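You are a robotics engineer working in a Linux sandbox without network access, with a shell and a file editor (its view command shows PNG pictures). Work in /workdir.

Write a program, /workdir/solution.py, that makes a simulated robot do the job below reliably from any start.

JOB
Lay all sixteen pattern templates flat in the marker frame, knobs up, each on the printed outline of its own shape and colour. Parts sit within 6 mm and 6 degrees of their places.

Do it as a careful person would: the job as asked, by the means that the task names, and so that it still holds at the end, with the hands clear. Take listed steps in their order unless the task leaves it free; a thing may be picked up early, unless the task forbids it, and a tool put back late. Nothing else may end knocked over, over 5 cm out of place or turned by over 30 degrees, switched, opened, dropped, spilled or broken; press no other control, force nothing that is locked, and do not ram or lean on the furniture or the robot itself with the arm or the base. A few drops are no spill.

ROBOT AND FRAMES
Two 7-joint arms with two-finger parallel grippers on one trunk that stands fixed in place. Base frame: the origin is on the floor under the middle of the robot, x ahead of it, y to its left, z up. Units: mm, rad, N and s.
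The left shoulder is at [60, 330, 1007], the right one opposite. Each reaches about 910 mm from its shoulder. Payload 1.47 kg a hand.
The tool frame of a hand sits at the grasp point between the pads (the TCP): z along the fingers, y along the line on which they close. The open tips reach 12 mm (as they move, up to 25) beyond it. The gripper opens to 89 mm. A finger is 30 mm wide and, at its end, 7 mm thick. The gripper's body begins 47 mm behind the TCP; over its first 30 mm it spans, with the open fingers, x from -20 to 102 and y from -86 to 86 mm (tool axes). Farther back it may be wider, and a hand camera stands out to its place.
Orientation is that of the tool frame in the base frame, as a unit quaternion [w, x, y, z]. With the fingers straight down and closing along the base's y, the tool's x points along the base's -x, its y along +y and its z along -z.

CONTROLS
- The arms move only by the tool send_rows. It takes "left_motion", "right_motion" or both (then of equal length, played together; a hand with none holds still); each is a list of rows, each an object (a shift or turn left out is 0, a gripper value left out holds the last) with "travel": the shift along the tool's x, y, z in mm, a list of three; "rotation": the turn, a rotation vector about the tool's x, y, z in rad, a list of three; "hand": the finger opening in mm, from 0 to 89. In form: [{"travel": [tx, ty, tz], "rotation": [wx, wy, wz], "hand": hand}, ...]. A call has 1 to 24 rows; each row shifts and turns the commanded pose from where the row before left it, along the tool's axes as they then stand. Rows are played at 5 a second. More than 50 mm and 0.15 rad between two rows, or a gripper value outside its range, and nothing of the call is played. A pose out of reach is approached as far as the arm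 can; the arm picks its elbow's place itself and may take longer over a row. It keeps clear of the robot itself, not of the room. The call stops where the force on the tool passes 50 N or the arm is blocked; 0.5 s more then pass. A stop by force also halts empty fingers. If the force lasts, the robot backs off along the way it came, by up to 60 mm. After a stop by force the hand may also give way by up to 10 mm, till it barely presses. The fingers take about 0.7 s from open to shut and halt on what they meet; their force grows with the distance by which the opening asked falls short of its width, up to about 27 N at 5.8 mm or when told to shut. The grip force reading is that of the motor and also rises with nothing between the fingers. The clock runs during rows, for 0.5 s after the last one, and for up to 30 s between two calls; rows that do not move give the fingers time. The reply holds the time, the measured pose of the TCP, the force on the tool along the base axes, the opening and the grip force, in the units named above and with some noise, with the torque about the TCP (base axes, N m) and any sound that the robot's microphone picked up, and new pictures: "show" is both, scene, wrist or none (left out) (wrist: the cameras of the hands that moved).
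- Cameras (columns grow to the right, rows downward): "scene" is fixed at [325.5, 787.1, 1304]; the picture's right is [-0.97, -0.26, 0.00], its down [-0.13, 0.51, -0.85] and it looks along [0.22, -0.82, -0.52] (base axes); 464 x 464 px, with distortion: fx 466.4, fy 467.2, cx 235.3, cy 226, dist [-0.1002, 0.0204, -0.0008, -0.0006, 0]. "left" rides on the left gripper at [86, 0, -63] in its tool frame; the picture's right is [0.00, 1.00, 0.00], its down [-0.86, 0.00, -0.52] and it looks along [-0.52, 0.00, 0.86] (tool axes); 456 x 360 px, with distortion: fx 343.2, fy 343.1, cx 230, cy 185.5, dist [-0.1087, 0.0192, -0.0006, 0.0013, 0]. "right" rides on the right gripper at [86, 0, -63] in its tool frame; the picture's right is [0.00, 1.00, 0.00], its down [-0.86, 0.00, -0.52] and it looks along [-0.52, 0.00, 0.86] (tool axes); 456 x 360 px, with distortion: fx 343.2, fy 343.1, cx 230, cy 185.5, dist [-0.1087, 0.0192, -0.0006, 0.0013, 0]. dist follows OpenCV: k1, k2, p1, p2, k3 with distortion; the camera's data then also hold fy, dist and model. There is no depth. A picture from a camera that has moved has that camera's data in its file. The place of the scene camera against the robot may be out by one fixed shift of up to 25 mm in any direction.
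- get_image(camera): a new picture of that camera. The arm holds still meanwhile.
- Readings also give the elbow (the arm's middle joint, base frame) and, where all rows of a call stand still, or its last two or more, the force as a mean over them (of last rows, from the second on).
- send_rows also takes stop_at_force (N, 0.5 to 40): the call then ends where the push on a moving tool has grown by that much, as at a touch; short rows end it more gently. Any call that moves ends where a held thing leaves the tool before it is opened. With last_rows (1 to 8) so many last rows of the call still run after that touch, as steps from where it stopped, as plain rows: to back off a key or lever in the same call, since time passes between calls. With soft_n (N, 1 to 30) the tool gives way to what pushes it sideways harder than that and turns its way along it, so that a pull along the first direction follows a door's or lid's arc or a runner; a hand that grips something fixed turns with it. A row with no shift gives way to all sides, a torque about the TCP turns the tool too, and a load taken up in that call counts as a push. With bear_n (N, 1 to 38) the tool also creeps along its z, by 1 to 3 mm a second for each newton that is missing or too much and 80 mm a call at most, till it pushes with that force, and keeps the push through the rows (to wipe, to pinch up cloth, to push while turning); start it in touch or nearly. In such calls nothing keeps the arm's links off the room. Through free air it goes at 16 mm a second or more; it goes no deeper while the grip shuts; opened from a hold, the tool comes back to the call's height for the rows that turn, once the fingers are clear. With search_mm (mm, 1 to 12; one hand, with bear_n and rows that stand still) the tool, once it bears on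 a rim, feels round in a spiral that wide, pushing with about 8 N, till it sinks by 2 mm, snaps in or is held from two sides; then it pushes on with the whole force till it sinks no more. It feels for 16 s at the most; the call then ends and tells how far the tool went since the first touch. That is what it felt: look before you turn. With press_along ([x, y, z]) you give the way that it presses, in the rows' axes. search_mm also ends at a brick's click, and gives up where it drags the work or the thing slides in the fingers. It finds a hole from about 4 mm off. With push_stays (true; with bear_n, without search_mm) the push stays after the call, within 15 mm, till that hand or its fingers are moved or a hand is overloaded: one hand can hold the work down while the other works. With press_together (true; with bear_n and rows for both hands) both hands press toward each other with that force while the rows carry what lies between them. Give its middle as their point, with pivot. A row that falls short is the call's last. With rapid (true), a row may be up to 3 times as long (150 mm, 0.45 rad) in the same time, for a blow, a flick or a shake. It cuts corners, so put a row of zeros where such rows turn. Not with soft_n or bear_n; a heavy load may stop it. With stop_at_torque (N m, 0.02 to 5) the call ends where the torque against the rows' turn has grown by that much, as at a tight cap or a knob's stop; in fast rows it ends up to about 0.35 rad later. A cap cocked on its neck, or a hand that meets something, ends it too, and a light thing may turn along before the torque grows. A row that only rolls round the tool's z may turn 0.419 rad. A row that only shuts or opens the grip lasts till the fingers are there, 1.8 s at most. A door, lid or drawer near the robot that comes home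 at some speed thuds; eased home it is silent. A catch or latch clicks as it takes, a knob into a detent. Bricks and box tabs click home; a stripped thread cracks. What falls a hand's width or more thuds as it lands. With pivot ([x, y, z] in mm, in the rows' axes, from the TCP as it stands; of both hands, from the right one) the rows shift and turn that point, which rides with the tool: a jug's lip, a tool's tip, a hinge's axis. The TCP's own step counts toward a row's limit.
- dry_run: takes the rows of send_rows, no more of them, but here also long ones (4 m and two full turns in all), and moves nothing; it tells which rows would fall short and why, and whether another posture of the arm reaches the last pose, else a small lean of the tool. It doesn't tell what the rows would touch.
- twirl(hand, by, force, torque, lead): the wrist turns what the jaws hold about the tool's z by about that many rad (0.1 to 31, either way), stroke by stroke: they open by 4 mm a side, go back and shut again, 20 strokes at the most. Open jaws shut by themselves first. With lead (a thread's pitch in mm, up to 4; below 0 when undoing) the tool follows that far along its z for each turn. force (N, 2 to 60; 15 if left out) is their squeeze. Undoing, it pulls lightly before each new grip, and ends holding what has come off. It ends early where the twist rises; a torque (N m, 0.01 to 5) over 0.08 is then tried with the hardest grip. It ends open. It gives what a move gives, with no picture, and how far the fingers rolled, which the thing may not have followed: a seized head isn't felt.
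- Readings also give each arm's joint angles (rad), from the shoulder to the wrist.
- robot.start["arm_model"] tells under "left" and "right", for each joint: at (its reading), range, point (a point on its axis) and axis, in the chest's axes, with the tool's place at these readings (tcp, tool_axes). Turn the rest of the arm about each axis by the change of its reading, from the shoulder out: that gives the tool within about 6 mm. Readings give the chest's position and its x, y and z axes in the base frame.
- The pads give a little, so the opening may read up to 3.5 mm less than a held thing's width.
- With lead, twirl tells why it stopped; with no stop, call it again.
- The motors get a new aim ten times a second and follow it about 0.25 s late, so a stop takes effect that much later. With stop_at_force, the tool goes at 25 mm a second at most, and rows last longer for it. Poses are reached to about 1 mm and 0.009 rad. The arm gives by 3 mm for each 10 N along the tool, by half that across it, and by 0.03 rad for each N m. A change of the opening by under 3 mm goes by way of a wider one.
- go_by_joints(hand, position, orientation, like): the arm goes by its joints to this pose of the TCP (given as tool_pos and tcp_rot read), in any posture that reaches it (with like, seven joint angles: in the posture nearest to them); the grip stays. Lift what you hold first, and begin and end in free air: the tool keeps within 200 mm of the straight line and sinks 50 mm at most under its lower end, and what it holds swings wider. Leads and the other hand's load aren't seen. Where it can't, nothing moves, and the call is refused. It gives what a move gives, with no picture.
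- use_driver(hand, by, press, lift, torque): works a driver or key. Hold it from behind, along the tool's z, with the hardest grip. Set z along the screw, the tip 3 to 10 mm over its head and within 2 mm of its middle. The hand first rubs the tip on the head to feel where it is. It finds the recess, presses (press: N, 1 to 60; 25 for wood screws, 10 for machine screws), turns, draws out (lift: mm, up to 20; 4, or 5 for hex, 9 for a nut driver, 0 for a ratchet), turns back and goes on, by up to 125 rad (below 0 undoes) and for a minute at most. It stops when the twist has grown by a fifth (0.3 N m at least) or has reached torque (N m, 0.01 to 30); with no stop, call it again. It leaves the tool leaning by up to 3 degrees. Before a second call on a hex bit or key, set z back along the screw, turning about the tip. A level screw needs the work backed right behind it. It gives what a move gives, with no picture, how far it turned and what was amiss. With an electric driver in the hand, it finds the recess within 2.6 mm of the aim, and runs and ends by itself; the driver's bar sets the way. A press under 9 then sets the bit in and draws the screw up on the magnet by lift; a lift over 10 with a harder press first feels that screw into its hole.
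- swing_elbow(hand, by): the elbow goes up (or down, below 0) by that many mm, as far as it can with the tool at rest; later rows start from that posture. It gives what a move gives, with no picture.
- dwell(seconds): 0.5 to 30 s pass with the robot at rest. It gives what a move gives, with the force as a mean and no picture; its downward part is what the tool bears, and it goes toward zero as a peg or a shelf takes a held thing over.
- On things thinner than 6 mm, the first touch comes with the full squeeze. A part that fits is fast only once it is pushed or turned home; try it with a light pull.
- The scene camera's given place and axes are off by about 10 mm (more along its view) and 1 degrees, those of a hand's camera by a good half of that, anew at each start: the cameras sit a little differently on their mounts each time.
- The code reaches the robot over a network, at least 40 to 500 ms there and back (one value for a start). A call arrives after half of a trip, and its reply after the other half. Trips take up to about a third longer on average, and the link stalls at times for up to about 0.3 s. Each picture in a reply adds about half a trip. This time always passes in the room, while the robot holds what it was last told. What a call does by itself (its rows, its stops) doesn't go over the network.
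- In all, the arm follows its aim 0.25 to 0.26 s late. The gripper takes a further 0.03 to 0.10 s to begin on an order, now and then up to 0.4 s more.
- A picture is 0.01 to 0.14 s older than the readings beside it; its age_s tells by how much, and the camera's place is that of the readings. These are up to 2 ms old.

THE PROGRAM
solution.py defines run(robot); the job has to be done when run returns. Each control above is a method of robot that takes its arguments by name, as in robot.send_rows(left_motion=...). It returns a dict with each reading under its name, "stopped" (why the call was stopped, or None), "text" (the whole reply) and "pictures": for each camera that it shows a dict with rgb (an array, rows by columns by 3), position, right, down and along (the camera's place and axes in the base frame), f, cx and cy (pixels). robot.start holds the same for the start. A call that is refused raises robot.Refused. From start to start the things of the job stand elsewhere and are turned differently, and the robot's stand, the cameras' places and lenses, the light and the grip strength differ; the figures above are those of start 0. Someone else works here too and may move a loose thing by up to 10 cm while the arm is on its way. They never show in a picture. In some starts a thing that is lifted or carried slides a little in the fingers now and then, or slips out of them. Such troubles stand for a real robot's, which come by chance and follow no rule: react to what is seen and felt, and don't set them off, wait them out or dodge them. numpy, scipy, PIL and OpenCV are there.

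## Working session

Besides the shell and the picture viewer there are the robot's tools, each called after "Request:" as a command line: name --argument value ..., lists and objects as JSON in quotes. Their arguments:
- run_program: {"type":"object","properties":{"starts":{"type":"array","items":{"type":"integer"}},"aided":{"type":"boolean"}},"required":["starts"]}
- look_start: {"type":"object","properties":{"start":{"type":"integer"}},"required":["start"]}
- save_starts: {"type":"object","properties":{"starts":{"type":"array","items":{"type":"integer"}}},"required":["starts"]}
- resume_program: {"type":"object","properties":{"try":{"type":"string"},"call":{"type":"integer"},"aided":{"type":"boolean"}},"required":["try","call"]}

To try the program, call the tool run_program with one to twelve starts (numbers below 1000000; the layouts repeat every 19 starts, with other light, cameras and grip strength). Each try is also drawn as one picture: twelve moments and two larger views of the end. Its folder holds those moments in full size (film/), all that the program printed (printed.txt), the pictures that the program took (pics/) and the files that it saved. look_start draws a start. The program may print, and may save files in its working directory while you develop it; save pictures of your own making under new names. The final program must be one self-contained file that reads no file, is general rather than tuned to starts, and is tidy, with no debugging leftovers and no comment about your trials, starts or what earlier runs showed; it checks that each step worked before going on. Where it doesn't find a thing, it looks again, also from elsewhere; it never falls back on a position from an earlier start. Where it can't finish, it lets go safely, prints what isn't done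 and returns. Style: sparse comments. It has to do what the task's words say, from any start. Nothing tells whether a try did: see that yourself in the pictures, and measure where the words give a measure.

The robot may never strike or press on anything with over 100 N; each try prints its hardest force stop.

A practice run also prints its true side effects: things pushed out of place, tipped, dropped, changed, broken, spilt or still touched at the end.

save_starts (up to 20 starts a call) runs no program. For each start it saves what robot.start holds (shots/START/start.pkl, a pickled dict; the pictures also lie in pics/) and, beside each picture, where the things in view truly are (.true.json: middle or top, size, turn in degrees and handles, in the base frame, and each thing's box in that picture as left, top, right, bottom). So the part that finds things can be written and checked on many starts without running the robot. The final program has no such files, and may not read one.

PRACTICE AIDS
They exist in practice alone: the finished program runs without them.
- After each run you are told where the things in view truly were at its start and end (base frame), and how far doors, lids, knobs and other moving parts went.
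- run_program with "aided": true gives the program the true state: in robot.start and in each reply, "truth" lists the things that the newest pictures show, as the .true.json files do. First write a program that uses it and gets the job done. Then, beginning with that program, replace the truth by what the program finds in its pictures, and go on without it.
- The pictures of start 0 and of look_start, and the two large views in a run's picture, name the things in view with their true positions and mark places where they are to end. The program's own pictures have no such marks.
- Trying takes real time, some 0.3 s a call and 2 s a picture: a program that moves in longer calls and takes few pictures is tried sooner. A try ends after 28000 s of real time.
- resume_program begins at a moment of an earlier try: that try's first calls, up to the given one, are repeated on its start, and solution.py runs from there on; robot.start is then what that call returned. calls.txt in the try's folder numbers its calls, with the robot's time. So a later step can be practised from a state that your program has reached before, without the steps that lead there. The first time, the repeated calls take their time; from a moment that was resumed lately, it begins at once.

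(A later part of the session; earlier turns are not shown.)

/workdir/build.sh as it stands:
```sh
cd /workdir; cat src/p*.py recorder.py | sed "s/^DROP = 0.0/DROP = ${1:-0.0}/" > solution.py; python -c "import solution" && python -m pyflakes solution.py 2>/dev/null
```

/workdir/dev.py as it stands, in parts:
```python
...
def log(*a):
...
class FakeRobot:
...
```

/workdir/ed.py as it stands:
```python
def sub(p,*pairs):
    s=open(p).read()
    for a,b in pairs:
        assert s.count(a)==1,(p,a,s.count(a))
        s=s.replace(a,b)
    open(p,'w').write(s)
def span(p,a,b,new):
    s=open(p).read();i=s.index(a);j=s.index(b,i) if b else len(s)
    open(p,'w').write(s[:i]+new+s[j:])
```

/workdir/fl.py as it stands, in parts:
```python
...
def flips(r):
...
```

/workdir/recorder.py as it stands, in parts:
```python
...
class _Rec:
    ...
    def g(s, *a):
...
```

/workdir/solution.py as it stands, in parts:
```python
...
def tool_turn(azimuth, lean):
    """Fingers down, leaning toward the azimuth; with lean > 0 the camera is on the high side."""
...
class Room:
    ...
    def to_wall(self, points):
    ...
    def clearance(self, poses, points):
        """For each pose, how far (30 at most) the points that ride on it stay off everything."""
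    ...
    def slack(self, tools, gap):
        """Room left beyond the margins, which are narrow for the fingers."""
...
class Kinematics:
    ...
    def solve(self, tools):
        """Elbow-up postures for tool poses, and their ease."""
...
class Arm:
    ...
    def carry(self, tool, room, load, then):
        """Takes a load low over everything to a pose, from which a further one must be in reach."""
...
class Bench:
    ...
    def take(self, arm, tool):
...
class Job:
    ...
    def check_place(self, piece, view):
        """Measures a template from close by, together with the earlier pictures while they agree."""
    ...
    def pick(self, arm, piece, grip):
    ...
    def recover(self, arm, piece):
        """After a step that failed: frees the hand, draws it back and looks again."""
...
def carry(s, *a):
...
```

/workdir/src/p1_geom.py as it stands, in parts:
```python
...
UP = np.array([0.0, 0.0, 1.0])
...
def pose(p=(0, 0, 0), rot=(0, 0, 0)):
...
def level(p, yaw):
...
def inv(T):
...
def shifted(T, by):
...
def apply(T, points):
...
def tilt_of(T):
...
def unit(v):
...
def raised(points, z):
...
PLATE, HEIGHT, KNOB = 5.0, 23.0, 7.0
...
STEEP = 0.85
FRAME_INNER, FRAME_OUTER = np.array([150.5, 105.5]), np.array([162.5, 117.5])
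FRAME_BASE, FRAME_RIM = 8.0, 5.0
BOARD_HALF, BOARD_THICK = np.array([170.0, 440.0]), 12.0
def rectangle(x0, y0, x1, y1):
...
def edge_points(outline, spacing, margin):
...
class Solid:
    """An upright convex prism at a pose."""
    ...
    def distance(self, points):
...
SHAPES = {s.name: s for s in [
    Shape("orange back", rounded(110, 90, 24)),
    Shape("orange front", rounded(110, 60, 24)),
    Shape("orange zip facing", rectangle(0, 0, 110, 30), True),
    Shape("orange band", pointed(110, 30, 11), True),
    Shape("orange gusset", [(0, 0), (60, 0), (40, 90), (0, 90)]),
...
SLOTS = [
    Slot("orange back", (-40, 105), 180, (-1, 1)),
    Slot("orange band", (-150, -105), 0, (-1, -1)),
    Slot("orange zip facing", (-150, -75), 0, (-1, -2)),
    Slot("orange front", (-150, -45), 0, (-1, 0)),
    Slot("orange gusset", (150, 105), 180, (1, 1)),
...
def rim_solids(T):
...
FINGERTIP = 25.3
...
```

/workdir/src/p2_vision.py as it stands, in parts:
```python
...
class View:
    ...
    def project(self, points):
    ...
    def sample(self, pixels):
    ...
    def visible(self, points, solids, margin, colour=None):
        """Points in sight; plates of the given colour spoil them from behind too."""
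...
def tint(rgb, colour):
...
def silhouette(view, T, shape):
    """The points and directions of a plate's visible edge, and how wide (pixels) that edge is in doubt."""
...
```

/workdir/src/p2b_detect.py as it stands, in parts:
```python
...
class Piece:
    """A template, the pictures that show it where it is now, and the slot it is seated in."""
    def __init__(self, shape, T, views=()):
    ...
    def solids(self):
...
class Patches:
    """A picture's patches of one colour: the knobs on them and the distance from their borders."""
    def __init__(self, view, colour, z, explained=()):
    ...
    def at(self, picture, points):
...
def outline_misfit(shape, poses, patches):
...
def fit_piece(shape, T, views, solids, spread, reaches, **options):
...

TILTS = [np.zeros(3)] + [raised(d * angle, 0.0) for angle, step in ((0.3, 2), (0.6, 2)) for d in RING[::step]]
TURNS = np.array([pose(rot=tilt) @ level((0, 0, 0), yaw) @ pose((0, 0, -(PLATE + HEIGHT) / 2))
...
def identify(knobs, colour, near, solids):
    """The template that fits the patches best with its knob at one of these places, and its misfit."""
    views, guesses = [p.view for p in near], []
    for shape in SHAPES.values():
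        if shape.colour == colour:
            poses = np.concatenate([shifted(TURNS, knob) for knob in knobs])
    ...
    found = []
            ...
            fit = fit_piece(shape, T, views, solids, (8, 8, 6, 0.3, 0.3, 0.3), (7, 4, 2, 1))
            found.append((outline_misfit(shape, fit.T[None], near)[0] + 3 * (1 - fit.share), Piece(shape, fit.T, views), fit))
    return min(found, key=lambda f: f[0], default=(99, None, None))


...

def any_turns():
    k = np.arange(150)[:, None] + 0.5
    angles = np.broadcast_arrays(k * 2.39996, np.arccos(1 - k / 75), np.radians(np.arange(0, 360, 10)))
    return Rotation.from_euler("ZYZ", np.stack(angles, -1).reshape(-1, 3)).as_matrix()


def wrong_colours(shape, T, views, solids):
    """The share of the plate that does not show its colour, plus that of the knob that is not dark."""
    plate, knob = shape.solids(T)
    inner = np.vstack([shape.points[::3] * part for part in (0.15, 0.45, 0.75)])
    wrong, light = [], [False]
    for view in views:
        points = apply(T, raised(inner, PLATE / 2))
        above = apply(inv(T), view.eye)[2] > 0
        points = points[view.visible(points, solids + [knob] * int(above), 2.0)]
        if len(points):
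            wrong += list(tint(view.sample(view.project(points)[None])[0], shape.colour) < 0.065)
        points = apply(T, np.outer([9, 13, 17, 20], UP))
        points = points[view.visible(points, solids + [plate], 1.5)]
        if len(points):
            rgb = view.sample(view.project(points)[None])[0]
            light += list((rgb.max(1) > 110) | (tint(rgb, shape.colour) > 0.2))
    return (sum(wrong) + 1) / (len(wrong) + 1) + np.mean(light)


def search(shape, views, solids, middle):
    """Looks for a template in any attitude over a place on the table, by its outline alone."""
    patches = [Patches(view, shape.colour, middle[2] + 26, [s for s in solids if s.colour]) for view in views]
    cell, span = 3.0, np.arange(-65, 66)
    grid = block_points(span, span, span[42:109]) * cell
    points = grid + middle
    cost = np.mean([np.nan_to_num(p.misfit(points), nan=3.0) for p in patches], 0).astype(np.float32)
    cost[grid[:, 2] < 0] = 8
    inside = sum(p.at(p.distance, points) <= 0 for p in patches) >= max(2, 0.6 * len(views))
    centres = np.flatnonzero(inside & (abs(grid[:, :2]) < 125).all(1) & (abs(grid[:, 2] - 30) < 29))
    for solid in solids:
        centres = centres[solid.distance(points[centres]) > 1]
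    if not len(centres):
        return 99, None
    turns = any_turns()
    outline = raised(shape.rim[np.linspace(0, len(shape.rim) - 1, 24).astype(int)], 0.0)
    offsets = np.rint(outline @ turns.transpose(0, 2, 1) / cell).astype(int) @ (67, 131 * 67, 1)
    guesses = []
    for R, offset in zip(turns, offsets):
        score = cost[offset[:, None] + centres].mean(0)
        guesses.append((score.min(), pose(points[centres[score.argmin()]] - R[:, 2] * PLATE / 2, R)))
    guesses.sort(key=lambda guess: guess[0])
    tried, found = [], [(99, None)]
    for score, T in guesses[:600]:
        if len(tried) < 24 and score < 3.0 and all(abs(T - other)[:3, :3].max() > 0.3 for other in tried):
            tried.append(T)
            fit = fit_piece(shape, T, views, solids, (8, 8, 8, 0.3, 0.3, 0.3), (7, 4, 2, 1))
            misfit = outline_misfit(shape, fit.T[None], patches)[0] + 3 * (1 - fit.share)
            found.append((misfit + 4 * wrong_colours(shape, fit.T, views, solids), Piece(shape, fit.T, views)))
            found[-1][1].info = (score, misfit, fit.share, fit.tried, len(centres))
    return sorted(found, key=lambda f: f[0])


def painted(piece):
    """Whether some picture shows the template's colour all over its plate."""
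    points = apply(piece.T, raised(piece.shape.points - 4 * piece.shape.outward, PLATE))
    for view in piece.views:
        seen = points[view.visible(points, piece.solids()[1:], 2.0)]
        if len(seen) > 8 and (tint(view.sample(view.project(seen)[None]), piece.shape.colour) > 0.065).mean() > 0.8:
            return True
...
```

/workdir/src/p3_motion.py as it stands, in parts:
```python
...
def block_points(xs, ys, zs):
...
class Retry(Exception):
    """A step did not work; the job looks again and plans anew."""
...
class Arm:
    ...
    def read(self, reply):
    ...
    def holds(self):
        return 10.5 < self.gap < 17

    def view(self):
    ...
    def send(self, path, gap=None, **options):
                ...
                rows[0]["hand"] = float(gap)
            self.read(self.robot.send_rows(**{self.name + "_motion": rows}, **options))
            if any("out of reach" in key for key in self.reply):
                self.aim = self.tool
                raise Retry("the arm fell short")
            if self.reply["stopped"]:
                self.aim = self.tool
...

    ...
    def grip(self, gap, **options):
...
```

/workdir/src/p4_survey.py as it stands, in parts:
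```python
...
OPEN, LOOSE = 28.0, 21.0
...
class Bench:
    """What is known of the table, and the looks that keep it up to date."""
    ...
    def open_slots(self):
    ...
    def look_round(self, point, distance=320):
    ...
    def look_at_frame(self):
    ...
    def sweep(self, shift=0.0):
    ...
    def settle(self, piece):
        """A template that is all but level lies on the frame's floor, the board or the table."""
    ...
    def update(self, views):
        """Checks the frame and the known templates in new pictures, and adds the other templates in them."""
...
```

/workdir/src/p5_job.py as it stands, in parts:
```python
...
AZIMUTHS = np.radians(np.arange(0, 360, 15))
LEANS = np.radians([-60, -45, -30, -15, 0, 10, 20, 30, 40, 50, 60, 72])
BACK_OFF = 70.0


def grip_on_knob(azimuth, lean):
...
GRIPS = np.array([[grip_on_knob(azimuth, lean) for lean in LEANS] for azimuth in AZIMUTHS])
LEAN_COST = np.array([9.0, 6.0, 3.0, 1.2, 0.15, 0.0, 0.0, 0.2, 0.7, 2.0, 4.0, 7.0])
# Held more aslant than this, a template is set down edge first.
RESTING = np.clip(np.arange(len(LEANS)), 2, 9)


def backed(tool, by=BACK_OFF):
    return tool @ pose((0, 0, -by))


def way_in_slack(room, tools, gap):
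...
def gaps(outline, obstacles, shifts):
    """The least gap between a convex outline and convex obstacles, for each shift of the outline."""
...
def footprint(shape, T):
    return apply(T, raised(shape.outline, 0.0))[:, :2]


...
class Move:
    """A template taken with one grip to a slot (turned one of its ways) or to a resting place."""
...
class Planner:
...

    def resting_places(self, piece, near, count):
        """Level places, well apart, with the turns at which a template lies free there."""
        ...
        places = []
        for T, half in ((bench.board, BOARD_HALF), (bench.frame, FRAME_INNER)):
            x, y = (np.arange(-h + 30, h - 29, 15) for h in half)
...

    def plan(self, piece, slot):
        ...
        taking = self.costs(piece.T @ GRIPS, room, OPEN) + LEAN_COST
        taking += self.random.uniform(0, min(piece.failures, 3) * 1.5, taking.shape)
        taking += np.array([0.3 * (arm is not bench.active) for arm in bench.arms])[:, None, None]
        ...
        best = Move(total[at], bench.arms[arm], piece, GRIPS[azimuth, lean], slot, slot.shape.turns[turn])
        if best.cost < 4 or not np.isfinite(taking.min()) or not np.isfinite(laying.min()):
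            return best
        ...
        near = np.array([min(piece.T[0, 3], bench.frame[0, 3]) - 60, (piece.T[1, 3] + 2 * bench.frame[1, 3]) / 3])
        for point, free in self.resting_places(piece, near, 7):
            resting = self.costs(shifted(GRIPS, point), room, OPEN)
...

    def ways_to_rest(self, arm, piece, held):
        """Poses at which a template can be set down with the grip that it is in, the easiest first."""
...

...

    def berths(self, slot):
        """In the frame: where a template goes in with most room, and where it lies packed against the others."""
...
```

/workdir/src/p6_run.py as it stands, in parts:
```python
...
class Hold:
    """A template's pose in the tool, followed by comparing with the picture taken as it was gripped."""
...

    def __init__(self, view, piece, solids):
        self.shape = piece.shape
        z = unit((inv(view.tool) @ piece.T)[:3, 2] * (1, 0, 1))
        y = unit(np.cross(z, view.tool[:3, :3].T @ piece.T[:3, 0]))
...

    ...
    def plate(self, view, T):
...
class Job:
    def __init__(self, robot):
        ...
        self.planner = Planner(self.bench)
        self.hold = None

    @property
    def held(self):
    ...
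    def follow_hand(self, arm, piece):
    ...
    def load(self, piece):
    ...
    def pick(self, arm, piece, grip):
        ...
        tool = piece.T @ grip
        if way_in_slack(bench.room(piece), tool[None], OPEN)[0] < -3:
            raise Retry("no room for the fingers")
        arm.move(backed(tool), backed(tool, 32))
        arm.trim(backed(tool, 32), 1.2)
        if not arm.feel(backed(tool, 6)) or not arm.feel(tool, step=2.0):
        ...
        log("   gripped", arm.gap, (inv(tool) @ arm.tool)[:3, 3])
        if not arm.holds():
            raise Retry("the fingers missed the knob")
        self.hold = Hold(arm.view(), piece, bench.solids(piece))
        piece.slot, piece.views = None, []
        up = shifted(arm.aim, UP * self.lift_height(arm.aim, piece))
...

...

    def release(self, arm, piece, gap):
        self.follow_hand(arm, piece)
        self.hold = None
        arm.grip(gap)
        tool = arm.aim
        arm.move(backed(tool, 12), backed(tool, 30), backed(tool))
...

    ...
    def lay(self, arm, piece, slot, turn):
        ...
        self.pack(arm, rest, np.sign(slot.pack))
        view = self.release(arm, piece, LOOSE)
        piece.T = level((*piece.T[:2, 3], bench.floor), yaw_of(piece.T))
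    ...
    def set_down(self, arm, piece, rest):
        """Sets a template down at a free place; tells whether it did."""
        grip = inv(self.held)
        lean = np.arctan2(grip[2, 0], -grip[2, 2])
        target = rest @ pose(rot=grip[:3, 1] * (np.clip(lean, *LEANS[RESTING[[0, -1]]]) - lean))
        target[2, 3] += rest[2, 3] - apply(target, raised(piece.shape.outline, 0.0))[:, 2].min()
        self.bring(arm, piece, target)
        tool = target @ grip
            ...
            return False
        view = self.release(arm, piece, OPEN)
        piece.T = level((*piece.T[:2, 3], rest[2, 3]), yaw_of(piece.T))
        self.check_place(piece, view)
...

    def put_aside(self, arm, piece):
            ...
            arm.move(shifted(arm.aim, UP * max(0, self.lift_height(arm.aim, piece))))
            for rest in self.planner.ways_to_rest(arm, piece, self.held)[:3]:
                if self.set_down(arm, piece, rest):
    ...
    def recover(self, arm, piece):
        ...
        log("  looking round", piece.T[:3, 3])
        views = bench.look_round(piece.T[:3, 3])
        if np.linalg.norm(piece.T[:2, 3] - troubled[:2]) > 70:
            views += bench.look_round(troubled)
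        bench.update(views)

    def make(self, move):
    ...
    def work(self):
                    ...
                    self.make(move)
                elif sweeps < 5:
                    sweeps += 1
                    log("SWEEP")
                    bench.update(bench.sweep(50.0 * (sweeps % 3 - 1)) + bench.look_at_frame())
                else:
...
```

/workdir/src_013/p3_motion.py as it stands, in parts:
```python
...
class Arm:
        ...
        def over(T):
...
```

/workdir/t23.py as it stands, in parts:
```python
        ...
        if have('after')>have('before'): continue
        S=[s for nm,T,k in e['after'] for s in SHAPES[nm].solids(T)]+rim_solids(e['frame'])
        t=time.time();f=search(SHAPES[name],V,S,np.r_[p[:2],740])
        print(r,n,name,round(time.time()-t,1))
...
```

```bash
cd /workdir && cat > /tmp/e.py <<'EOF'
from ed import *
span('src/p2b_detect.py', "def search(", "def painted(", '''def search(shape, views, solids, middle):
    """Looks for a template in any attitude over a place on the table, by its outline alone."""
    patches = [Patches(view, shape.colour, middle[2] + 26, [s for s in solids if s.colour]) for view in views]
    cell, span = 3.0, np.arange(-65, 66)
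    grid = block_points(span, span, span[42:109]) * cell
    points, free = grid + middle, grid[:, 2] > -2
    for solid in solids:
        near = np.flatnonzero(((points > solid.low) & (points < solid.high)).all(1))
        free[near] &= solid.distance(points[near]) > -2
    cost = np.mean([np.nan_to_num(p.misfit(points), nan=3.0) for p in patches], 0)
    cost = np.where(free, cost, 12).astype(np.float32)
    inside = sum(p.at(p.distance, points) <= 0 for p in patches) >= max(2, 0.6 * len(views))
    centres = np.flatnonzero(inside & free & (abs(grid[:, :2]) < 125).all(1) & (abs(grid[:, 2] - 30) < 29))
    if not len(centres):
        return 99, None
    turns = any_turns()
    outline = raised(shape.rim[np.linspace(0, len(shape.rim) - 1, 24).astype(int)], 0.0)
    offsets = np.rint(outline @ turns.transpose(0, 2, 1) / cell).astype(int) @ (67, 131 * 67, 1)
    guesses = []
    for R, offset in zip(turns, offsets):
        score = cost[offset[:, None] + centres].mean(0)
        guesses.append((score.min(), pose(points[centres[score.argmin()]] - R[:, 2] * PLATE / 2, R)))
    guesses.sort(key=lambda guess: guess[0])
    guesses = [(score + wrong_colours(shape, T, views, solids), T) for score, T in guesses[:200]]
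    guesses.sort(key=lambda guess: guess[0])
    tried, found = [], [(99, None)]
    for score, T in guesses:
        if len(tried) < 24 and score < 3.5 and all(abs(T - other)[:3, :3].max() > 0.2 for other in tried):
            tried.append(T)
            fit = fit_piece(shape, T, views, solids, (8, 8, 8, 0.3, 0.3, 0.3), (5, 3, 2, 1))
            misfit = np.nanmean([np.r_[3.0, p.misfit(apply(fit.T, silhouette(p.view, fit.T, shape)[0]))] for p in patches])
            found.append((misfit + 3 * (1 - fit.found / (fit.tried + 20)) + 4 * wrong_colours(shape, fit.T, views, solids), Piece(shape, fit.T, views)))
            found[-1][1].info = (score, misfit, fit.share, fit.tried, len(centres))
    return sorted(found, key=lambda f: f[0])


''')
sub('t23.py', ("+rim_solids(e['frame'])\n", "+rim_solids(e['frame'])+[Solid(rectangle(*-FRAME_OUTER, *FRAME_OUTER), -FRAME_BASE, 0, e['frame']),Solid(rectangle(*-BOARD_HALF, *BOARD_HALF), -BOARD_THICK, 0, C['board'])]\n"))
EOF
PYTHONPATH=. python /tmp/e.py; python t23.py 016_start1 016_start3 > a.txt 2>&1 & cd /workdir; python t23.py 016_start2 016_start4 > b.txt 2>&1; wait; cat a.txt b.txt
```

```text
016_start1 167 orange tab 8.2
     1.43 [489.41 165.65 763.54] 122 [    1.82     0.48     0.87    79.   20115.  ]
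     2.1 [490.41 165.72 763.91] 122 [    1.59     0.66     0.66    85.   20115.  ]
     2.37 [491.46 180.89 772.89] 58 [    1.84     0.48     0.89    73.   20115.  ]
016_start1 188 orange tab 7.8
     1.35 [485.87 -33.94 771.97] 127 [    1.74     0.72     0.95   111.   27844.  ]
     5.13 [485.86 -19.54 782.69] 53 [    2.41     0.68     0.95    92.   27844.  ]
     5.16 [416.68  75.73 783.36] 87 [    2.38     2.89     0.64    14.   27844.  ]
016_start1 231 teal zip facing 3.7
     8.08 [ 505.48 -145.97  798.74] 81 [   3.3     2.7     0.09   23.   1748.  ]
     9.14 [ 502.22 -167.61  794.7 ] 103 [   3.17    2.82    0.19   31.   1748.  ]
     9.2 [ 502.22 -167.61  794.7 ] 103 [   3.4     2.82    0.19   31.   1748.  ]
016_start1 251 teal gusset 4.7
     1.64 [582.85 259.99 763.14] 117 [   2.26    0.93    0.9   121.   7672.  ]
     2.35 [578.92 260.38 762.56] 112 [   2.55    1.04    0.66  127.   7672.  ]
     3.28 [578.13 262.22 765.79] 113 [   2.75    1.61    0.51  140.   7672.  ]
016_start1 272 teal flap 5.1
     0.93 [ 632.81 -269.21  763.02] 122 [   1.71    0.39    0.95  127.   6279.  ]
     2.47 [ 643.21 -280.49  772.42] 59 [   2.65    0.38    0.96  125.   6279.  ]
     3.85 [ 614.81 -283.81  762.92] 104 [   2.47    2.15    0.52  132.   6279.  ]
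016_start3 106 orange tab 4.2
     1.3 [512.26 -47.24 771.69] 122 [   1.64    0.66    0.98   89.   1068.  ]
     2.29 [511.94 -46.55 772.06] 122 [   1.27    0.9     0.67   93.   1068.  ]
     2.53 [513.26 -46.73 769.77] 121 [   1.67    1.08    0.67   73.   1068.  ]
016_start3 127 orange tab 3.7
     1.27 [490.74  42.22 771.43] 122 [   1.46    0.61    0.98   86.   1090.  ]
     1.88 [491.78  43.4  770.  ] 121 [   1.91    0.78    0.82   73.   1090.  ]
     2.04 [490.6   43.13 772.06] 122 [   1.22    0.79    0.72   93.   1090.  ]
016_start3 147 teal band 4.3
     1.17 [563.72 143.29 771.96] 124 [   2.5     0.7     0.96  157.   3809.  ]
     1.17 [563.72 143.27 772.01] 124 [   1.93    0.69    0.95  153.   3809.  ]
     2.72 [573.69 154.42 782.  ] 56 [   2.55    0.7     0.97  151.   3809.  ]
016_start3 236 teal flap 4.7
     0.84 [ 512.02 -305.87  763.22] 122 [   2.19    0.4     0.99  132.   5181.  ]
     2.41 [ 521.25 -318.11  772.66] 58 [   2.81    0.41    0.99  127.   5181.  ]
     3.76 [ 513.81 -303.83  765.15] 124 [   2.12    1.95    0.46  159.   5181.  ]
016_start3 278 orange zip facing 4.1
     1.05 [432.48 -44.65 772.33] 173 [   2.51    0.55    0.9   270.   6381.  ]
     1.12 [432.45 -44.74 772.1 ] 173 [   2.3     0.59    0.89  270.   6381.  ]
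     1.49 [430.61 -46.05 772.8 ] 172 [   2.21    0.67    0.79  270.   6381.  ]
016_start2 179 orange tab 6.6
     1.65 [497.7  -96.97 776.18] 122 [    1.89     0.76     0.89    82.   11676.  ]
     2.25 [498.51 -97.53 774.49] 121 [    1.81     0.97     0.77    64.   11676.  ]
     2.31 [498.2  -96.43 776.79] 121 [    1.9      1.11     0.79    70.   11676.  ]
016_start2 201 orange tab 8.4
     7.73 [664.95 -48.2  780.29] 100 [    2.61     1.36     0.78     9.   20067.  ]
     8.03 [670.04 -48.87 782.58] 87 [    2.77     2.06     0.14    14.   20067.  ]
     8.09 [665.64 -48.86 777.81] 97 [    2.68     1.44     0.46    13.   20067.  ]
016_start2 223 teal band 4.8
     1.03 [ 648.16 -160.42  770.23] 108 [   2.69    0.54    0.98  122.   1439.  ]
     1.04 [ 648.19 -160.41  770.25] 108 [   2.1     0.55    0.98  122.   1439.  ]
     4.05 [ 652.28 -163.93  771.44] 94 [   2.73    2.14    0.67  111.   1439.  ]
016_start2 245 teal zip facing 4.9
     2.2 [737.19 106.8  760.77] 108 [   2.27    0.98    0.76  109.   7346.  ]
     2.36 [736.52 108.17 760.61] 102 [   1.89    1.53    0.9   102.   7346.  ]
     2.71 [746.56  93.73 764.36] 78 [   2.62    1.56    0.9   102.   7346.  ]
016_start2 288 teal gusset 3.9
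     0.99 [ 511.31 -471.82  763.35] 117 [   1.66    0.41    0.92  152.   1824.  ]
     2.21 [ 526.54 -466.49  771.31] 63 [   2.18    0.6     0.78  141.   1824.  ]
     2.25 [ 510.81 -467.89  762.61] 118 [   1.72    1.16    0.73  157.   1824.  ]
016_start2 308 teal flap 4.9
     1.01 [ 689.43 -466.12  763.3 ] 121 [    2.41     0.44     0.97   104.   10491.  ]
     2.48 [ 694.92 -463.94  765.31] 121 [    2.16     1.26     0.67   167.   10491.  ]
     2.58 [ 690.36 -464.75  765.32] 121 [    2.27     1.28     0.64   172.   10491.  ]
016_start4 243 orange tab 4.9
     1.05 [ 543.23 -133.17  771.3 ] 120 [   1.4     0.45    0.96  109.   7662.  ]
     2.2 [ 544.2  -132.15  771.81] 120 [   1.71    0.89    0.68  104.   7662.  ]
     2.29 [ 542.48 -132.76  771.92] 120 [   1.46    0.89    0.67   90.   7662.  ]
016_start4 334 teal gusset 5.6
     0.77 [ 596.83 -298.63  762.34] 116 [   1.68    0.34    1.    128.   8353.  ]
     2.14 [ 593.01 -299.9   761.91] 117 [   1.93    0.94    0.69  150.   8353.  ]
     2.61 [ 598.95 -314.73  770.28] 64 [   2.5     0.51    0.83  126.   8353.  ]
```

```bash
cd /workdir && cat > /tmp/e.py <<'EOF'
from ed import *
span('src/p2b_detect.py', "def any_turns(", "def painted(", '''def any_turns():
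    k = np.arange(150)[:, None] + 0.5
    angles = np.broadcast_arrays(k * 2.39996, np.arccos(1 - k / 75), np.radians(np.arange(0, 360, 10)))
    return Rotation.from_euler("ZYZ", np.stack(angles, -1).reshape(-1, 3)).as_matrix()


def outline_guesses(shape, patches, obstacles, middle):
    """The poses, in any attitude over a place on the table, whose outlines lie best on the patches' borders."""
    cell, span = 3.0, np.arange(-65, 66)
    grid = block_points(span, span, span[42:109]) * cell
    points, free = grid + middle, grid[:, 2] > -2
    for solid in obstacles:
        near = np.flatnonzero(((points > solid.low) & (points < solid.high)).all(1))
        free[near] &= solid.distance(points[near]) > -2
    cost = np.mean([np.nan_to_num(p.misfit(points), nan=3.0) for p in patches], 0)
    cost = np.where(free, cost, 12).astype(np.float32)
    inside = sum(p.at(p.distance, points) <= 0 for p in patches) >= max(2, 0.6 * len(patches))
    centres = np.flatnonzero(inside & free & (abs(grid - UP * 30) < (125, 125, 29)).all(1))
    outline = raised(shape.rim[np.linspace(0, len(shape.rim) - 1, 24).astype(int)], 0.0)
    guesses = []
    for R in any_turns() if len(centres) else []:
        offsets = np.rint(outline @ R.T / cell).astype(int) @ (67, 131 * 67, 1)
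        score = cost[offsets[:, None] + centres].mean(0)
        guesses.append((score.min(), pose(points[centres[score.argmin()]] - R[:, 2] * PLATE / 2, R)))
    return sorted(guesses, key=lambda guess: guess[0])[:200]


def search(shape, views, solids, obstacles, middle):
    """Looks for a template by its outline alone, as one that lies on its side or its back needs."""
    patches = [Patches(view, shape.colour, middle[2] + 26, [s for s in solids if s.colour]) for view in views]

    def discord(T):
        return pale_plate(shape, T, views, solids) + light_knob(shape, T, views, solids)

    guesses = [(score + discord(T), T) for score, T in outline_guesses(shape, patches, obstacles, middle)]
    tried, best, least = [], None, 3.0
    for score, T in sorted(guesses, key=lambda guess: guess[0]):
        if len(tried) < 24 and score < 3.5 and all(abs(T - other)[:3, :3].max() > 0.2 for other in tried):
            tried.append(T)
            fit = fit_piece(shape, T, views, solids, (8, 8, 8, 0.3, 0.3, 0.3), (5, 3, 2, 1))
            off = [np.r_[3.0, p.misfit(apply(fit.T, silhouette(p.view, fit.T, shape)[0]))] for p in patches]
            misfit = np.nanmean(off) + 3 * (1 - fit.found / (fit.tried + 20)) + 4 * discord(fit.T)
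            if misfit < least:
                best, least = Piece(shape, fit.T, views), misfit
                best.misfit = misfit
    return best


''')
span('src/p2b_detect.py', "def painted(", None, '''def painted(piece):
    """Whether some picture shows the template's colour all over its plate."""
    points = apply(piece.T, raised(piece.shape.points - 4 * piece.shape.outward, PLATE))
    seen = [colours_at(view, points, piece.solids()[1:]) for view in piece.views]
    return any(len(rgb) > 8 and (tint(rgb, piece.shape.colour) > 0.065).mean() > 0.8 for rgb in seen)
''')
sub('src/p2b_detect.py',
("TILTS = [", '''def colours_at(view, points, solids):
    points = points[view.visible(points, solids, 2.0)]
    return view.sample(view.project(points)[None])[0] if len(points) else np.zeros((0, 3))


def pale_plate(shape, T, views, solids):
    points = apply(T, raised(np.vstack([shape.points[::3] * part for part in (0.15, 0.45, 0.75)]), PLATE / 2))
    rgb = np.vstack([colours_at(view, points, solids + shape.solids(T)[1:] * int(apply(inv(T), view.eye)[2] > 0))
                     for view in views])
    return np.mean(np.r_[True, tint(rgb, shape.colour) < 0.065])


def light_knob(shape, T, views, solids):
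    points = apply(T, np.outer([9, 13, 17, 20], UP))
    rgb = np.vstack([colours_at(view, points, solids + shape.solids(T)[:1]) for view in views])
    return np.mean(np.r_[False, (rgb.max(1) > 110) | (tint(rgb, shape.colour) > 0.2)])


TILTS = ['''),
("""            found.append((outline_misfit(shape, fit.T[None], near)[0] + 3 * (1 - fit.share), Piece(shape, fit.T, views), fit))
""", """            if tilt_of(fit.T) < STEEP and light_knob(shape, fit.T, views, solids) < 0.6:
                misfit = outline_misfit(shape, fit.T[None], near)[0] + 3 * (1 - fit.share)
                found.append((misfit, Piece(shape, fit.T, views), fit))
"""))

sub('src/p3_motion.py',
("        return 10.5 < self.gap < 17\n", "        return 1.2 < self.gap < 17\n"),
("""            self.read(self.robot.send_rows(**{self.name + "_motion": rows}, **options))
""", """            try:
                self.read(self.robot.send_rows(**{self.name + "_motion": rows}, **options))
            except self.robot.Refused as refusal:
                raise Retry(str(refusal))
"""))

open('src/p4_survey.py', 'a').write('''
    def missing(self):
        return [shape for shape in SHAPES.values()
                if sum(piece.shape is shape for piece in self.pieces) < sum(slot.shape is shape for slot in SLOTS)]

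    def inspect(self, point):
        """Looks at a place from three sides, also for missing templates that have tumbled over."""
        views = self.look_round(point)
        self.update(views)
        for shape in self.missing() if views else []:
            piece = search(shape, views, self.solids(), self.room().solids, np.r_[point[:2], self.table])
            log("   search", shape.name, piece and piece.T[:3, 3], piece and np.degrees(tilt_of(piece.T)), piece and piece.misfit)
            if piece:
                self.pieces.append(piece)
                self.settle(piece)

    def look_again(self, shift, near):
        """Goes over the whole table, and then place by place while a template is missing."""
        self.update(self.sweep(shift) + self.look_at_frame())
        places = apply(self.board, block_points([-110, 90], np.arange(-450, 451, 180), [0]) + (shift / 2, shift, 0))
        for place in sorted(places, key=lambda place: np.linalg.norm(place - near)):
            if self.missing():
                self.inspect(place)
''')

sub('src/p5_job.py',
("def backed(", '''def pinches(shape):
    """Tool poses in a template's axes that take the plate by an edge, clear of the knob, and their costs."""
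    grips, costs = [], []
    for point, outward in zip(*edge_points(shape.outline, 11.0, 7.0)):
        for skew, depth, side in block_points([-0.5, 0, 0.5], [8, 11], [-1, 1]):
            way = level((0, 0, 0), skew)[:3, :3] @ np.r_[-outward, 0]
            tip = pose(np.r_[point, PLATE / 2] + depth * way, np.column_stack([np.cross(side * UP, way), side * UP, way]))
            x, _, z = inv(tip)[:3, 3]
            if np.hypot(max(abs(x) - 15, 0), max(z, 0)) > KNOB + 1.5:
                for pitch in (0, -0.3, 0.3, -0.6, 0.6):
                    grips.append(backed(tip @ pose(rot=(pitch, 0, 0)), FINGERTIP))
                    costs.append(8 * pitch ** 2 + abs(skew) + (11 - depth) / 5 + abs(x) / 25 + abs(z) / 50)
    return np.array(grips), np.array(costs)


def is_pinch(grip):
    return abs(grip[2, 1]) > 0.7


def squared(grip):
    """The grip as the closing fingers make it: a pinched plate turns flat between the pads."""
    if not is_pinch(grip):
        return grip
    pitch = np.arctan(grip[2, 2] / grip[2, 1])
    return backed(backed(grip, -FINGERTIP) @ pose(rot=(pitch, 0, 0)), FINGERTIP)


def tipped(shape, grip):
    """How a template stands over its resting place as it is let go: edge first if it is held very aslant."""
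    most = 0.66 if is_pinch(grip) else LEANS[RESTING[-1]] if grip[2, 0] > 0 else -LEANS[RESTING[0]]
    T = pose(rot=unit(np.cross(UP, grip[:3, 2])) * max(0, np.arccos(np.clip(-grip[2, 2], -1, 1)) - most))
    return shifted(T, -UP * apply(T, raised(shape.outline, 0.0))[:, 2].min())


def backed('''),
("# Held more aslant than this, a template is set down edge first.\n", ""),
("""    return apply(T, raised(shape.outline, 0.0))[:, :2]
""", """    return apply(T, raised(shape.outline, 0.0))[::1 if T[2, 2] > 0 else -1, :2]
"""),
("def resting_places(self, piece, near, count):", "def resting_places(self, piece, near, count, in_frame):"),
("(bench.frame, FRAME_INNER)):", "(bench.frame, FRAME_INNER))[:1 + in_frame]:"),
("self.resting_places(piece, near, 7)", "self.resting_places(piece, near, 7, True)"),
("""        taking += self.random.uniform(0, min""", """        if tilt_of(piece.T) > STEEP or not np.isfinite(taking.min()):
            return self.aside(piece)
        taking += self.random.uniform(0, min"""),
("if best.cost < 4 or not np.isfinite(taking.min()) or not np.isfinite(laying.min()):", "if best.cost < 4 or not np.isfinite(laying.min()):"))
span('src/p5_job.py', "    def ways_to_rest(", "    def berths(", '''    def ways_to_rest(self, arm, piece, grip):
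        """Places on the board at which a template can be set down with this grip, the easiest first."""
        room, ways = self.bench.room(piece), []
        for point, free in self.resting_places(piece, np.array([520, piece.T[1, 3]]), 8, False):
            rests = np.array([level(point, yaw) for yaw in AZIMUTHS[free]])
            costs = self.costs(rests @ tipped(piece.shape, grip) @ grip, room, LOOSE)[self.bench.arms.index(arm)]
            ways.append((costs.min() + np.linalg.norm(point - piece.T[:3, 3]) / 200, rests[costs.argmin()]))
        return [rest for cost, rest in sorted(ways, key=lambda way: way[0]) if np.isfinite(cost)]

    def aside(self, piece):
        """A move to a free place on the board, where the template comes to lie knob up."""
        room, (grips, costs) = self.bench.room(piece), pinches(piece.shape)
        costs = self.costs(piece.T @ grips, room, LOOSE) + costs + 4
        if tilt_of(piece.T) < STEEP:
            grips = np.concatenate([grips, GRIPS.reshape(-1, 4, 4)])
            costs = np.hstack([costs, (self.costs(piece.T @ GRIPS, room, OPEN) + LEAN_COST).reshape(2, -1)])
        costs += self.random.uniform(0, min(piece.failures, 3), costs.shape)
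        for arm, k in zip(*np.unravel_index(np.argsort(costs, None)[:12], costs.shape)):
            if np.isfinite(costs[arm, k]):
                for rest in self.ways_to_rest(self.bench.arms[arm], piece, squared(grips[k])):
                    return Move(costs[arm, k] + 40, self.bench.arms[arm], piece, grips[k], rest=rest)
        return Move(np.inf, None, piece, None)

    def clearing(self, piece):
        """A move, if one is needed, for another loose template that lies in the frame or on this one."""
        frame = apply(self.bench.frame, raised(rectangle(*-FRAME_INNER, *FRAME_INNER), 0.0))[:, :2]
        for other in self.bench.pieces:
            if other is not piece and not other.slot and other.failures < MOST_FAILURES:
                under = [frame] + [footprint(piece.shape, piece.T)] * int(other.T[2, 3] > piece.T[2, 3] + 3)
                if gaps(footprint(other.shape, other.T), under, np.zeros((1, 2)))[0] < -1:
                    move = self.aside(other)
                    if np.isfinite(move.cost):
                        return move
        return None

    def next_move(self, patient):
        """The best move for the next open slot; unless patient, for a later one if that has none."""
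        for slot in self.bench.open_slots()[:1 if patient else None]:
            moves = [self.clearing(piece) or self.plan(piece, slot) for piece in self.bench.pieces
                     if piece.shape is slot.shape and not piece.slot and piece.failures < MOST_FAILURES]
            move = min(moves, key=lambda move: move.cost, default=None)
            if move and np.isfinite(move.cost):
                return move
        return None

''')
sub('src/p5_job.py', ("BACK_OFF = 70.0\n", "BACK_OFF = 70.0\nMOST_FAILURES = 7\n"))

sub('src/p6_run.py',
("""    def __init__(self, view, piece, solids):
        self.shape = piece.shape
""", """    def __init__(self, shape, grip):
        self.shape, self.T = shape, inv(squared(grip))

    def learn(self, view, piece, solids):
"""),
("""        if way_in_slack(bench.room(piece), tool[None], OPEN)[0] < -3:
            raise Retry("no room for the fingers")
        arm.move(backed(tool), backed(tool, 32))
""", """        gap, width = (LOOSE, PLATE) if is_pinch(grip) else (OPEN, 2 * KNOB)
        if way_in_slack(bench.room(piece), tool[None], gap)[0] < -3:
            raise Retry("no room for the fingers")
        arm.move(backed(tool), backed(tool, 32), gap=None if gap == OPEN else gap)
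"""),
("""        if not arm.holds():
            raise Retry("the fingers missed the knob")
        self.hold = Hold(arm.view(), piece, bench.solids(piece))
""", """        if not arm.holds() or not -3.5 < arm.gap - width < 3 + 6 * is_pinch(grip):
            raise Retry("the fingers missed the template")
        self.hold = Hold(piece.shape, grip)
        if not is_pinch(grip):
            self.hold.learn(arm.view(), piece, bench.solids(piece))
"""),
("""    def release(self, arm, piece, gap):
        self.follow_hand(arm, piece)
        self.hold = None
        arm.grip(gap)
""", """    def release(self, arm, piece):
        self.follow_hand(arm, piece)
        self.hold = None
        arm.grip(LOOSE)
"""),
("self.release(arm, piece, LOOSE)", "self.release(arm, piece)"),
("""        grip = inv(self.held)
        lean = np.arctan2(grip[2, 0], -grip[2, 2])
        target = rest @ pose(rot=grip[:3, 1] * (np.clip(lean, *LEANS[RESTING[[0, -1]]]) - lean))
        target[2, 3] += rest[2, 3] - apply(target, raised(piece.shape.outline, 0.0))[:, 2].min()
""", """        grip = inv(self.held)
        target = rest @ tipped(piece.shape, grip)
"""),
("        view = self.release(arm, piece, OPEN)\n", "        view = self.release(arm, piece)\n"),
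("            self.release(arm, piece, OPEN)\n", "            self.release(arm, piece)\n"),
("self.planner.ways_to_rest(arm, piece, self.held)", "self.planner.ways_to_rest(arm, piece, inv(self.held))"),
("""        views = bench.look_round(piece.T[:3, 3])
        if np.linalg.norm(piece.T[:2, 3] - troubled[:2]) > 70:
            views += bench.look_round(troubled)
        bench.update(views)
""", """        self.last_seen = piece.T[:3, 3]
        bench.inspect(self.last_seen)
        if np.linalg.norm((self.last_seen - troubled)[:2]) > 70:
            bench.inspect(troubled)
"""),
("""        self.hold = None

    @property""", """        self.hold, self.last_seen = None, np.zeros(3)

    @property"""),
("elif sweeps < 5:", "elif sweeps < 4:"),
("bench.update(bench.sweep(50.0 * (sweeps % 3 - 1)) + bench.look_at_frame())", "bench.look_again(50.0 * (sweeps % 3 - 1), self.last_seen)"))
EOF
PYTHONPATH=. python /tmp/e.py
cat > t25.py <<'EOF'
# search and plan the turn-over after each FLIP
from fl import *
import dev
for r in sys.argv[1:]:
    r,*only=r.split(':')
    F,C=flips(r);st=pickle.load(open(f'runs/{r}/log.pkl','rb'))['start']
    for n,name,p,e,V in F:
        if only and str(n) not in only: continue
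        have=lambda k:sum(x[0]==name for x in e[k])
        if have('after')>have('before'): continue
        B=Bench(FakeRobot(st));B.frame,B.board,B.wall=e['frame'],C['board'],C['wall'];B.floor=B.frame[2,3]
        for nm,T,k in e['after']:
            q=Piece(SHAPES[nm],T);q.slot=None if k is None else SLOTS[k];B.pieces.append(q)
        t=time.time();q=search(SHAPES[name],V,B.solids(),B.room().solids,np.r_[p[:2],740])
        print(r,n,name,round(time.time()-t,1),q and (round(q.misfit,2),apply(q.T,UP*11.5),round(np.degrees(tilt_of(q.T)))))
        if q:
            B.pieces.append(q);t=time.time();m=Planner(B).aside(q)
            if m.arm:
                tool=q.T@m.grip;g=squared(m.grip);down=m.rest@tipped(q.shape,g)@g
                print('     ',round(time.time()-t,1),m.arm.name,round(m.cost,1),'z',tool[:3,2],'sq',g[2,:3],'tip',apply(m.grip,UP*FINGERTIP),apply(g,UP*FINGERTIP),'down',down[:3,3],down[:3,2],round(np.degrees(tilt_of(tipped(q.shape,g)))))
            else: print('      NO MOVE')
EOF
python t25.py 016_start1 016_start3 > a.txt 2>&1 & cd /workdir; python t25.py 016_start2 016_start4 > b.txt 2>&1; wait; cat a.txt b.txt
```

```text
016_start1 167 orange tab 9.4 (np.float64(1.34), array([489.4 , 165.66, 763.68]), 122)
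      0.4 left 45.0 z [ 0.05  0.52 -0.85] sq [0. 1. 0.] tip [-9.5 -4.4  2.5] [-9.5 -4.4  2.5] down [500.01 169.56 795.14] [ 0.53  0.31 -0.79] 52
016_start1 188 orange tab 8.4 (np.float64(1.34), array([485.87, -33.94, 771.97]), 127)
      0.4 left 44.7 z [ 0.5   0.52 -0.7 ] sq [ 0. -1.  0.] tip [ 5.23 -7.16  2.5 ] [ 5.23 -7.16  2.5 ] down [464.67 168.05 797.34] [-0.29  0.54 -0.79] 52
016_start1 231 teal zip facing 3.3 None
016_start1 251 teal gusset 4.8 (np.float64(1.59), array([582.81, 259.91, 763.02]), 117)
      1.0 left 45.1 z [-0.16  0.5  -0.85] sq [0. 1. 0.] tip [  7.83 -12.03   2.5 ] [  7.83 -12.03   2.5 ] down [601.98 321.5  804.9 ] [-0.05 -0.61 -0.79] 52
016_start1 272 teal flap 6.2 (np.float64(0.72), array([ 632.77, -269.25,  762.91]), 121)
      0.8 right 44.2 z [ 0.36 -0.38 -0.85] sq [ 0. -1.  0.] tip [0.   8.67 2.5 ] [0.   8.67 2.5 ] down [ 626.44 -265.12  794.35] [ 0.   -0.61 -0.79] 52
016_start3 106 orange tab 4.2 (np.float64(1.19), array([512.26, -47.23, 771.55]), 122)
      0.5 right 44.9 z [ 0.4  -0.64 -0.66] sq [ 0. -1.  0.] tip [6.49 8.73 2.5 ] [6.49 8.73 2.5 ] down [ 626.47 -181.15  801.51] [-0.06 -0.61 -0.79] 52
016_start3 127 orange tab 4.2 (np.float64(1.1), array([490.73,  42.27, 771.46]), 122)
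      0.4 right 44.9 z [ 0.37 -0.67 -0.65] sq [ 0. -1.  0.] tip [6.49 8.73 2.5 ] [6.49 8.73 2.5 ] down [517.56 181.51 801.51] [-0.1   0.6  -0.79] 52
016_start3 147 teal band 4.7 (np.float64(1.17), array([563.72, 143.27, 772.01]), 124)
      0.6 left 45.1 z [ 0.37  0.42 -0.83] sq [0. 1. 0.] tip [-26.77  -1.5    2.5 ] [-26.77  -1.5    2.5 ] down [559.45 203.3  785.1 ] [ 0.    0.61 -0.79] 52
016_start3 236 teal flap 4.8 (np.float64(0.64), array([ 512.02, -305.82,  763.07]), 121)
      0.9 right 44.2 z [ 0.32 -0.41 -0.85] sq [ 0. -1.  0.] tip [0.   8.67 2.5 ] [0.   8.67 2.5 ] down [ 481.18 -336.34  794.58] [ 0.   -0.61 -0.79] 52
016_start3 278 orange zip facing 4.7 (np.float64(1.05), array([432.48, -44.65, 772.33]), 173)
      1.0 left 47.9 z [-0.58 -0.47 -0.66] sq [ 0. -1.  0.] tip [-23.75   3.5    2.5 ] [-23.75   3.5    2.5 ] down [ 552.32 -256.62  788.26] [ 0.61 -0.   -0.79] 52
016_start2 179 orange tab 8.3 (np.float64(1.65), array([497.7 , -96.97, 776.18]), 122)
      0.4 right 44.7 z [ 0.92 -0.03 -0.4 ] sq [ 0. -1.  0.] tip [ 5.23 -7.16  2.5 ] [ 5.23 -7.16  2.5 ] down [526.09  34.95 797.3 ] [-0.29  0.54 -0.79] 52
016_start2 201 orange tab 7.9 None
016_start2 223 teal band 4.1 (np.float64(0.97), array([ 648.17, -160.33,  770.01]), 108)
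      0.7 right 45.1 z [ 0.02  0.32 -0.95] sq [0. 1. 0.] tip [-26.77  -1.5    2.5 ] [-26.77  -1.5    2.5 ] down [584.71  80.15 784.83] [ 0.43 -0.43 -0.79] 52
016_start2 245 teal zip facing 5.2 (np.float64(2.07), array([736.99, 107.54, 759.87]), 105)
      1.3 left 45.0 z [ 0.15 -0.22 -0.96] sq [ 0. -1.  0.] tip [-25.   -1.5   2.5] [-25.   -1.5   2.5] down [685.98 140.42 784.83] [ 0.53  0.31 -0.79] 52
016_start2 288 teal gusset 5.2 (np.float64(0.83), array([ 511.29, -471.83,  763.28]), 117)
      0.7 right 45.1 z [ 0.29  0.46 -0.84] sq [0. 1. 0.] tip [  7.83 -12.03   2.5 ] [  7.83 -12.03   2.5 ] down [ 537.77 -478.85  804.86] [-0.6  -0.11 -0.79] 52
016_start2 308 teal flap 5.3 (np.float64(0.81), array([ 689.44, -466.11,  763.31]), 121)
      0.9 right 44.2 z [ 0.09 -0.51 -0.86] sq [ 0. -1.  0.] tip [0.   8.67 2.5 ] [0.   8.67 2.5 ] down [ 651.   -470.15  794.31] [ 0.   -0.61 -0.79] 52
016_start4 243 orange tab 5.5 (np.float64(0.99), array([ 543.25, -133.14,  771.26]), 120)
      0.4 right 44.2 z [ 0.24 -0.44 -0.87] sq [0. 1. 0.] tip [0.   8.69 2.5 ] [0.   8.69 2.5 ] down [ 530.25 -205.22  793.5 ] [ 0.   -0.61 -0.79] 52
016_start4 334 teal gusset 5.4 (np.float64(0.75), array([ 596.84, -298.8 ,  762.6 ]), 116)
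      0.9 right 45.2 z [ 0.25 -0.39 -0.89] sq [ 0. -1.  0.] tip [ -4.69 -27.66   2.5 ] [ -4.69 -27.66   2.5 ] down [ 582.42 -345.63  793.83] [ 0.43  0.43 -0.79] 52
```

```bash
cd /workdir && cat > fliphook.py <<'EOF'

_make = Job.make
def make(job, move):
    b, piece, rng = job.bench, move.piece, _rng
    done = job.__dict__.setdefault('flipped', set())
    if not move.slot or move.slot in done or piece.shape.area > 4000 or rng.random() > FLIP: return _make(job, move)
    done.add(move.slot)
    taking = job.planner.costs(piece.T @ GRIPS, b.room(piece), OPEN) + np.where(LEANS < -0.7, 2 * (LEANS > -0.9), np.inf)
    if not np.isfinite(taking.min()): return _make(job, move)
    a, az, le = np.unravel_index(taking.argmin(), taking.shape); arm = b.arms[a]; grip = GRIPS[az, le]
    try:
        job.check_place(piece, b.take(arm, backed(piece.T @ grip)))
        job.pick(arm, piece, grip)
        for k in range(300):
            p = apply(b.frame, np.r_[rng.uniform(-1, 1, 2) * (FRAME_INNER + (30, -10)), 0])
            if b.room().to_wall(p) < 90: continue
            tool = pose((*p[:2], b.floor + 45 + k % 5 * 8), tool_turn(rng.uniform(-1.5, 1.5), np.radians(70)))
            tool = shifted(tool, (*(p - (tool @ job.held)[:3, 3])[:2], 0))
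            if arm.kinematics.solve(tool)[1][0] > 0.05 and b.room(piece).slack(tool, OPEN)[0] > 5 and tool[1, 3] * arm.side > -200 and b.room(piece).clearance(tool[None], job.load(piece))[0] > 5:
                arm.carry(tool, b.room(piece), job.load(piece), tool)
                arm.grip(50); job.follow_hand(arm, piece); job.hold = None
                arm.move(shifted(backed(arm.aim, 30), UP * 60))
                log('FLIP', piece.shape.name, piece.T[:3, 3])
                break
    except Retry as trouble:
        log('  TROUBLE in practice', trouble)
    job.recover(arm, piece)
Job.make = make
FLIP = 0.7
EOF
sh build.sh 0.2; cat fliphook.py >> solution.py; python -c "import solution"
```

```text
(no output)
```

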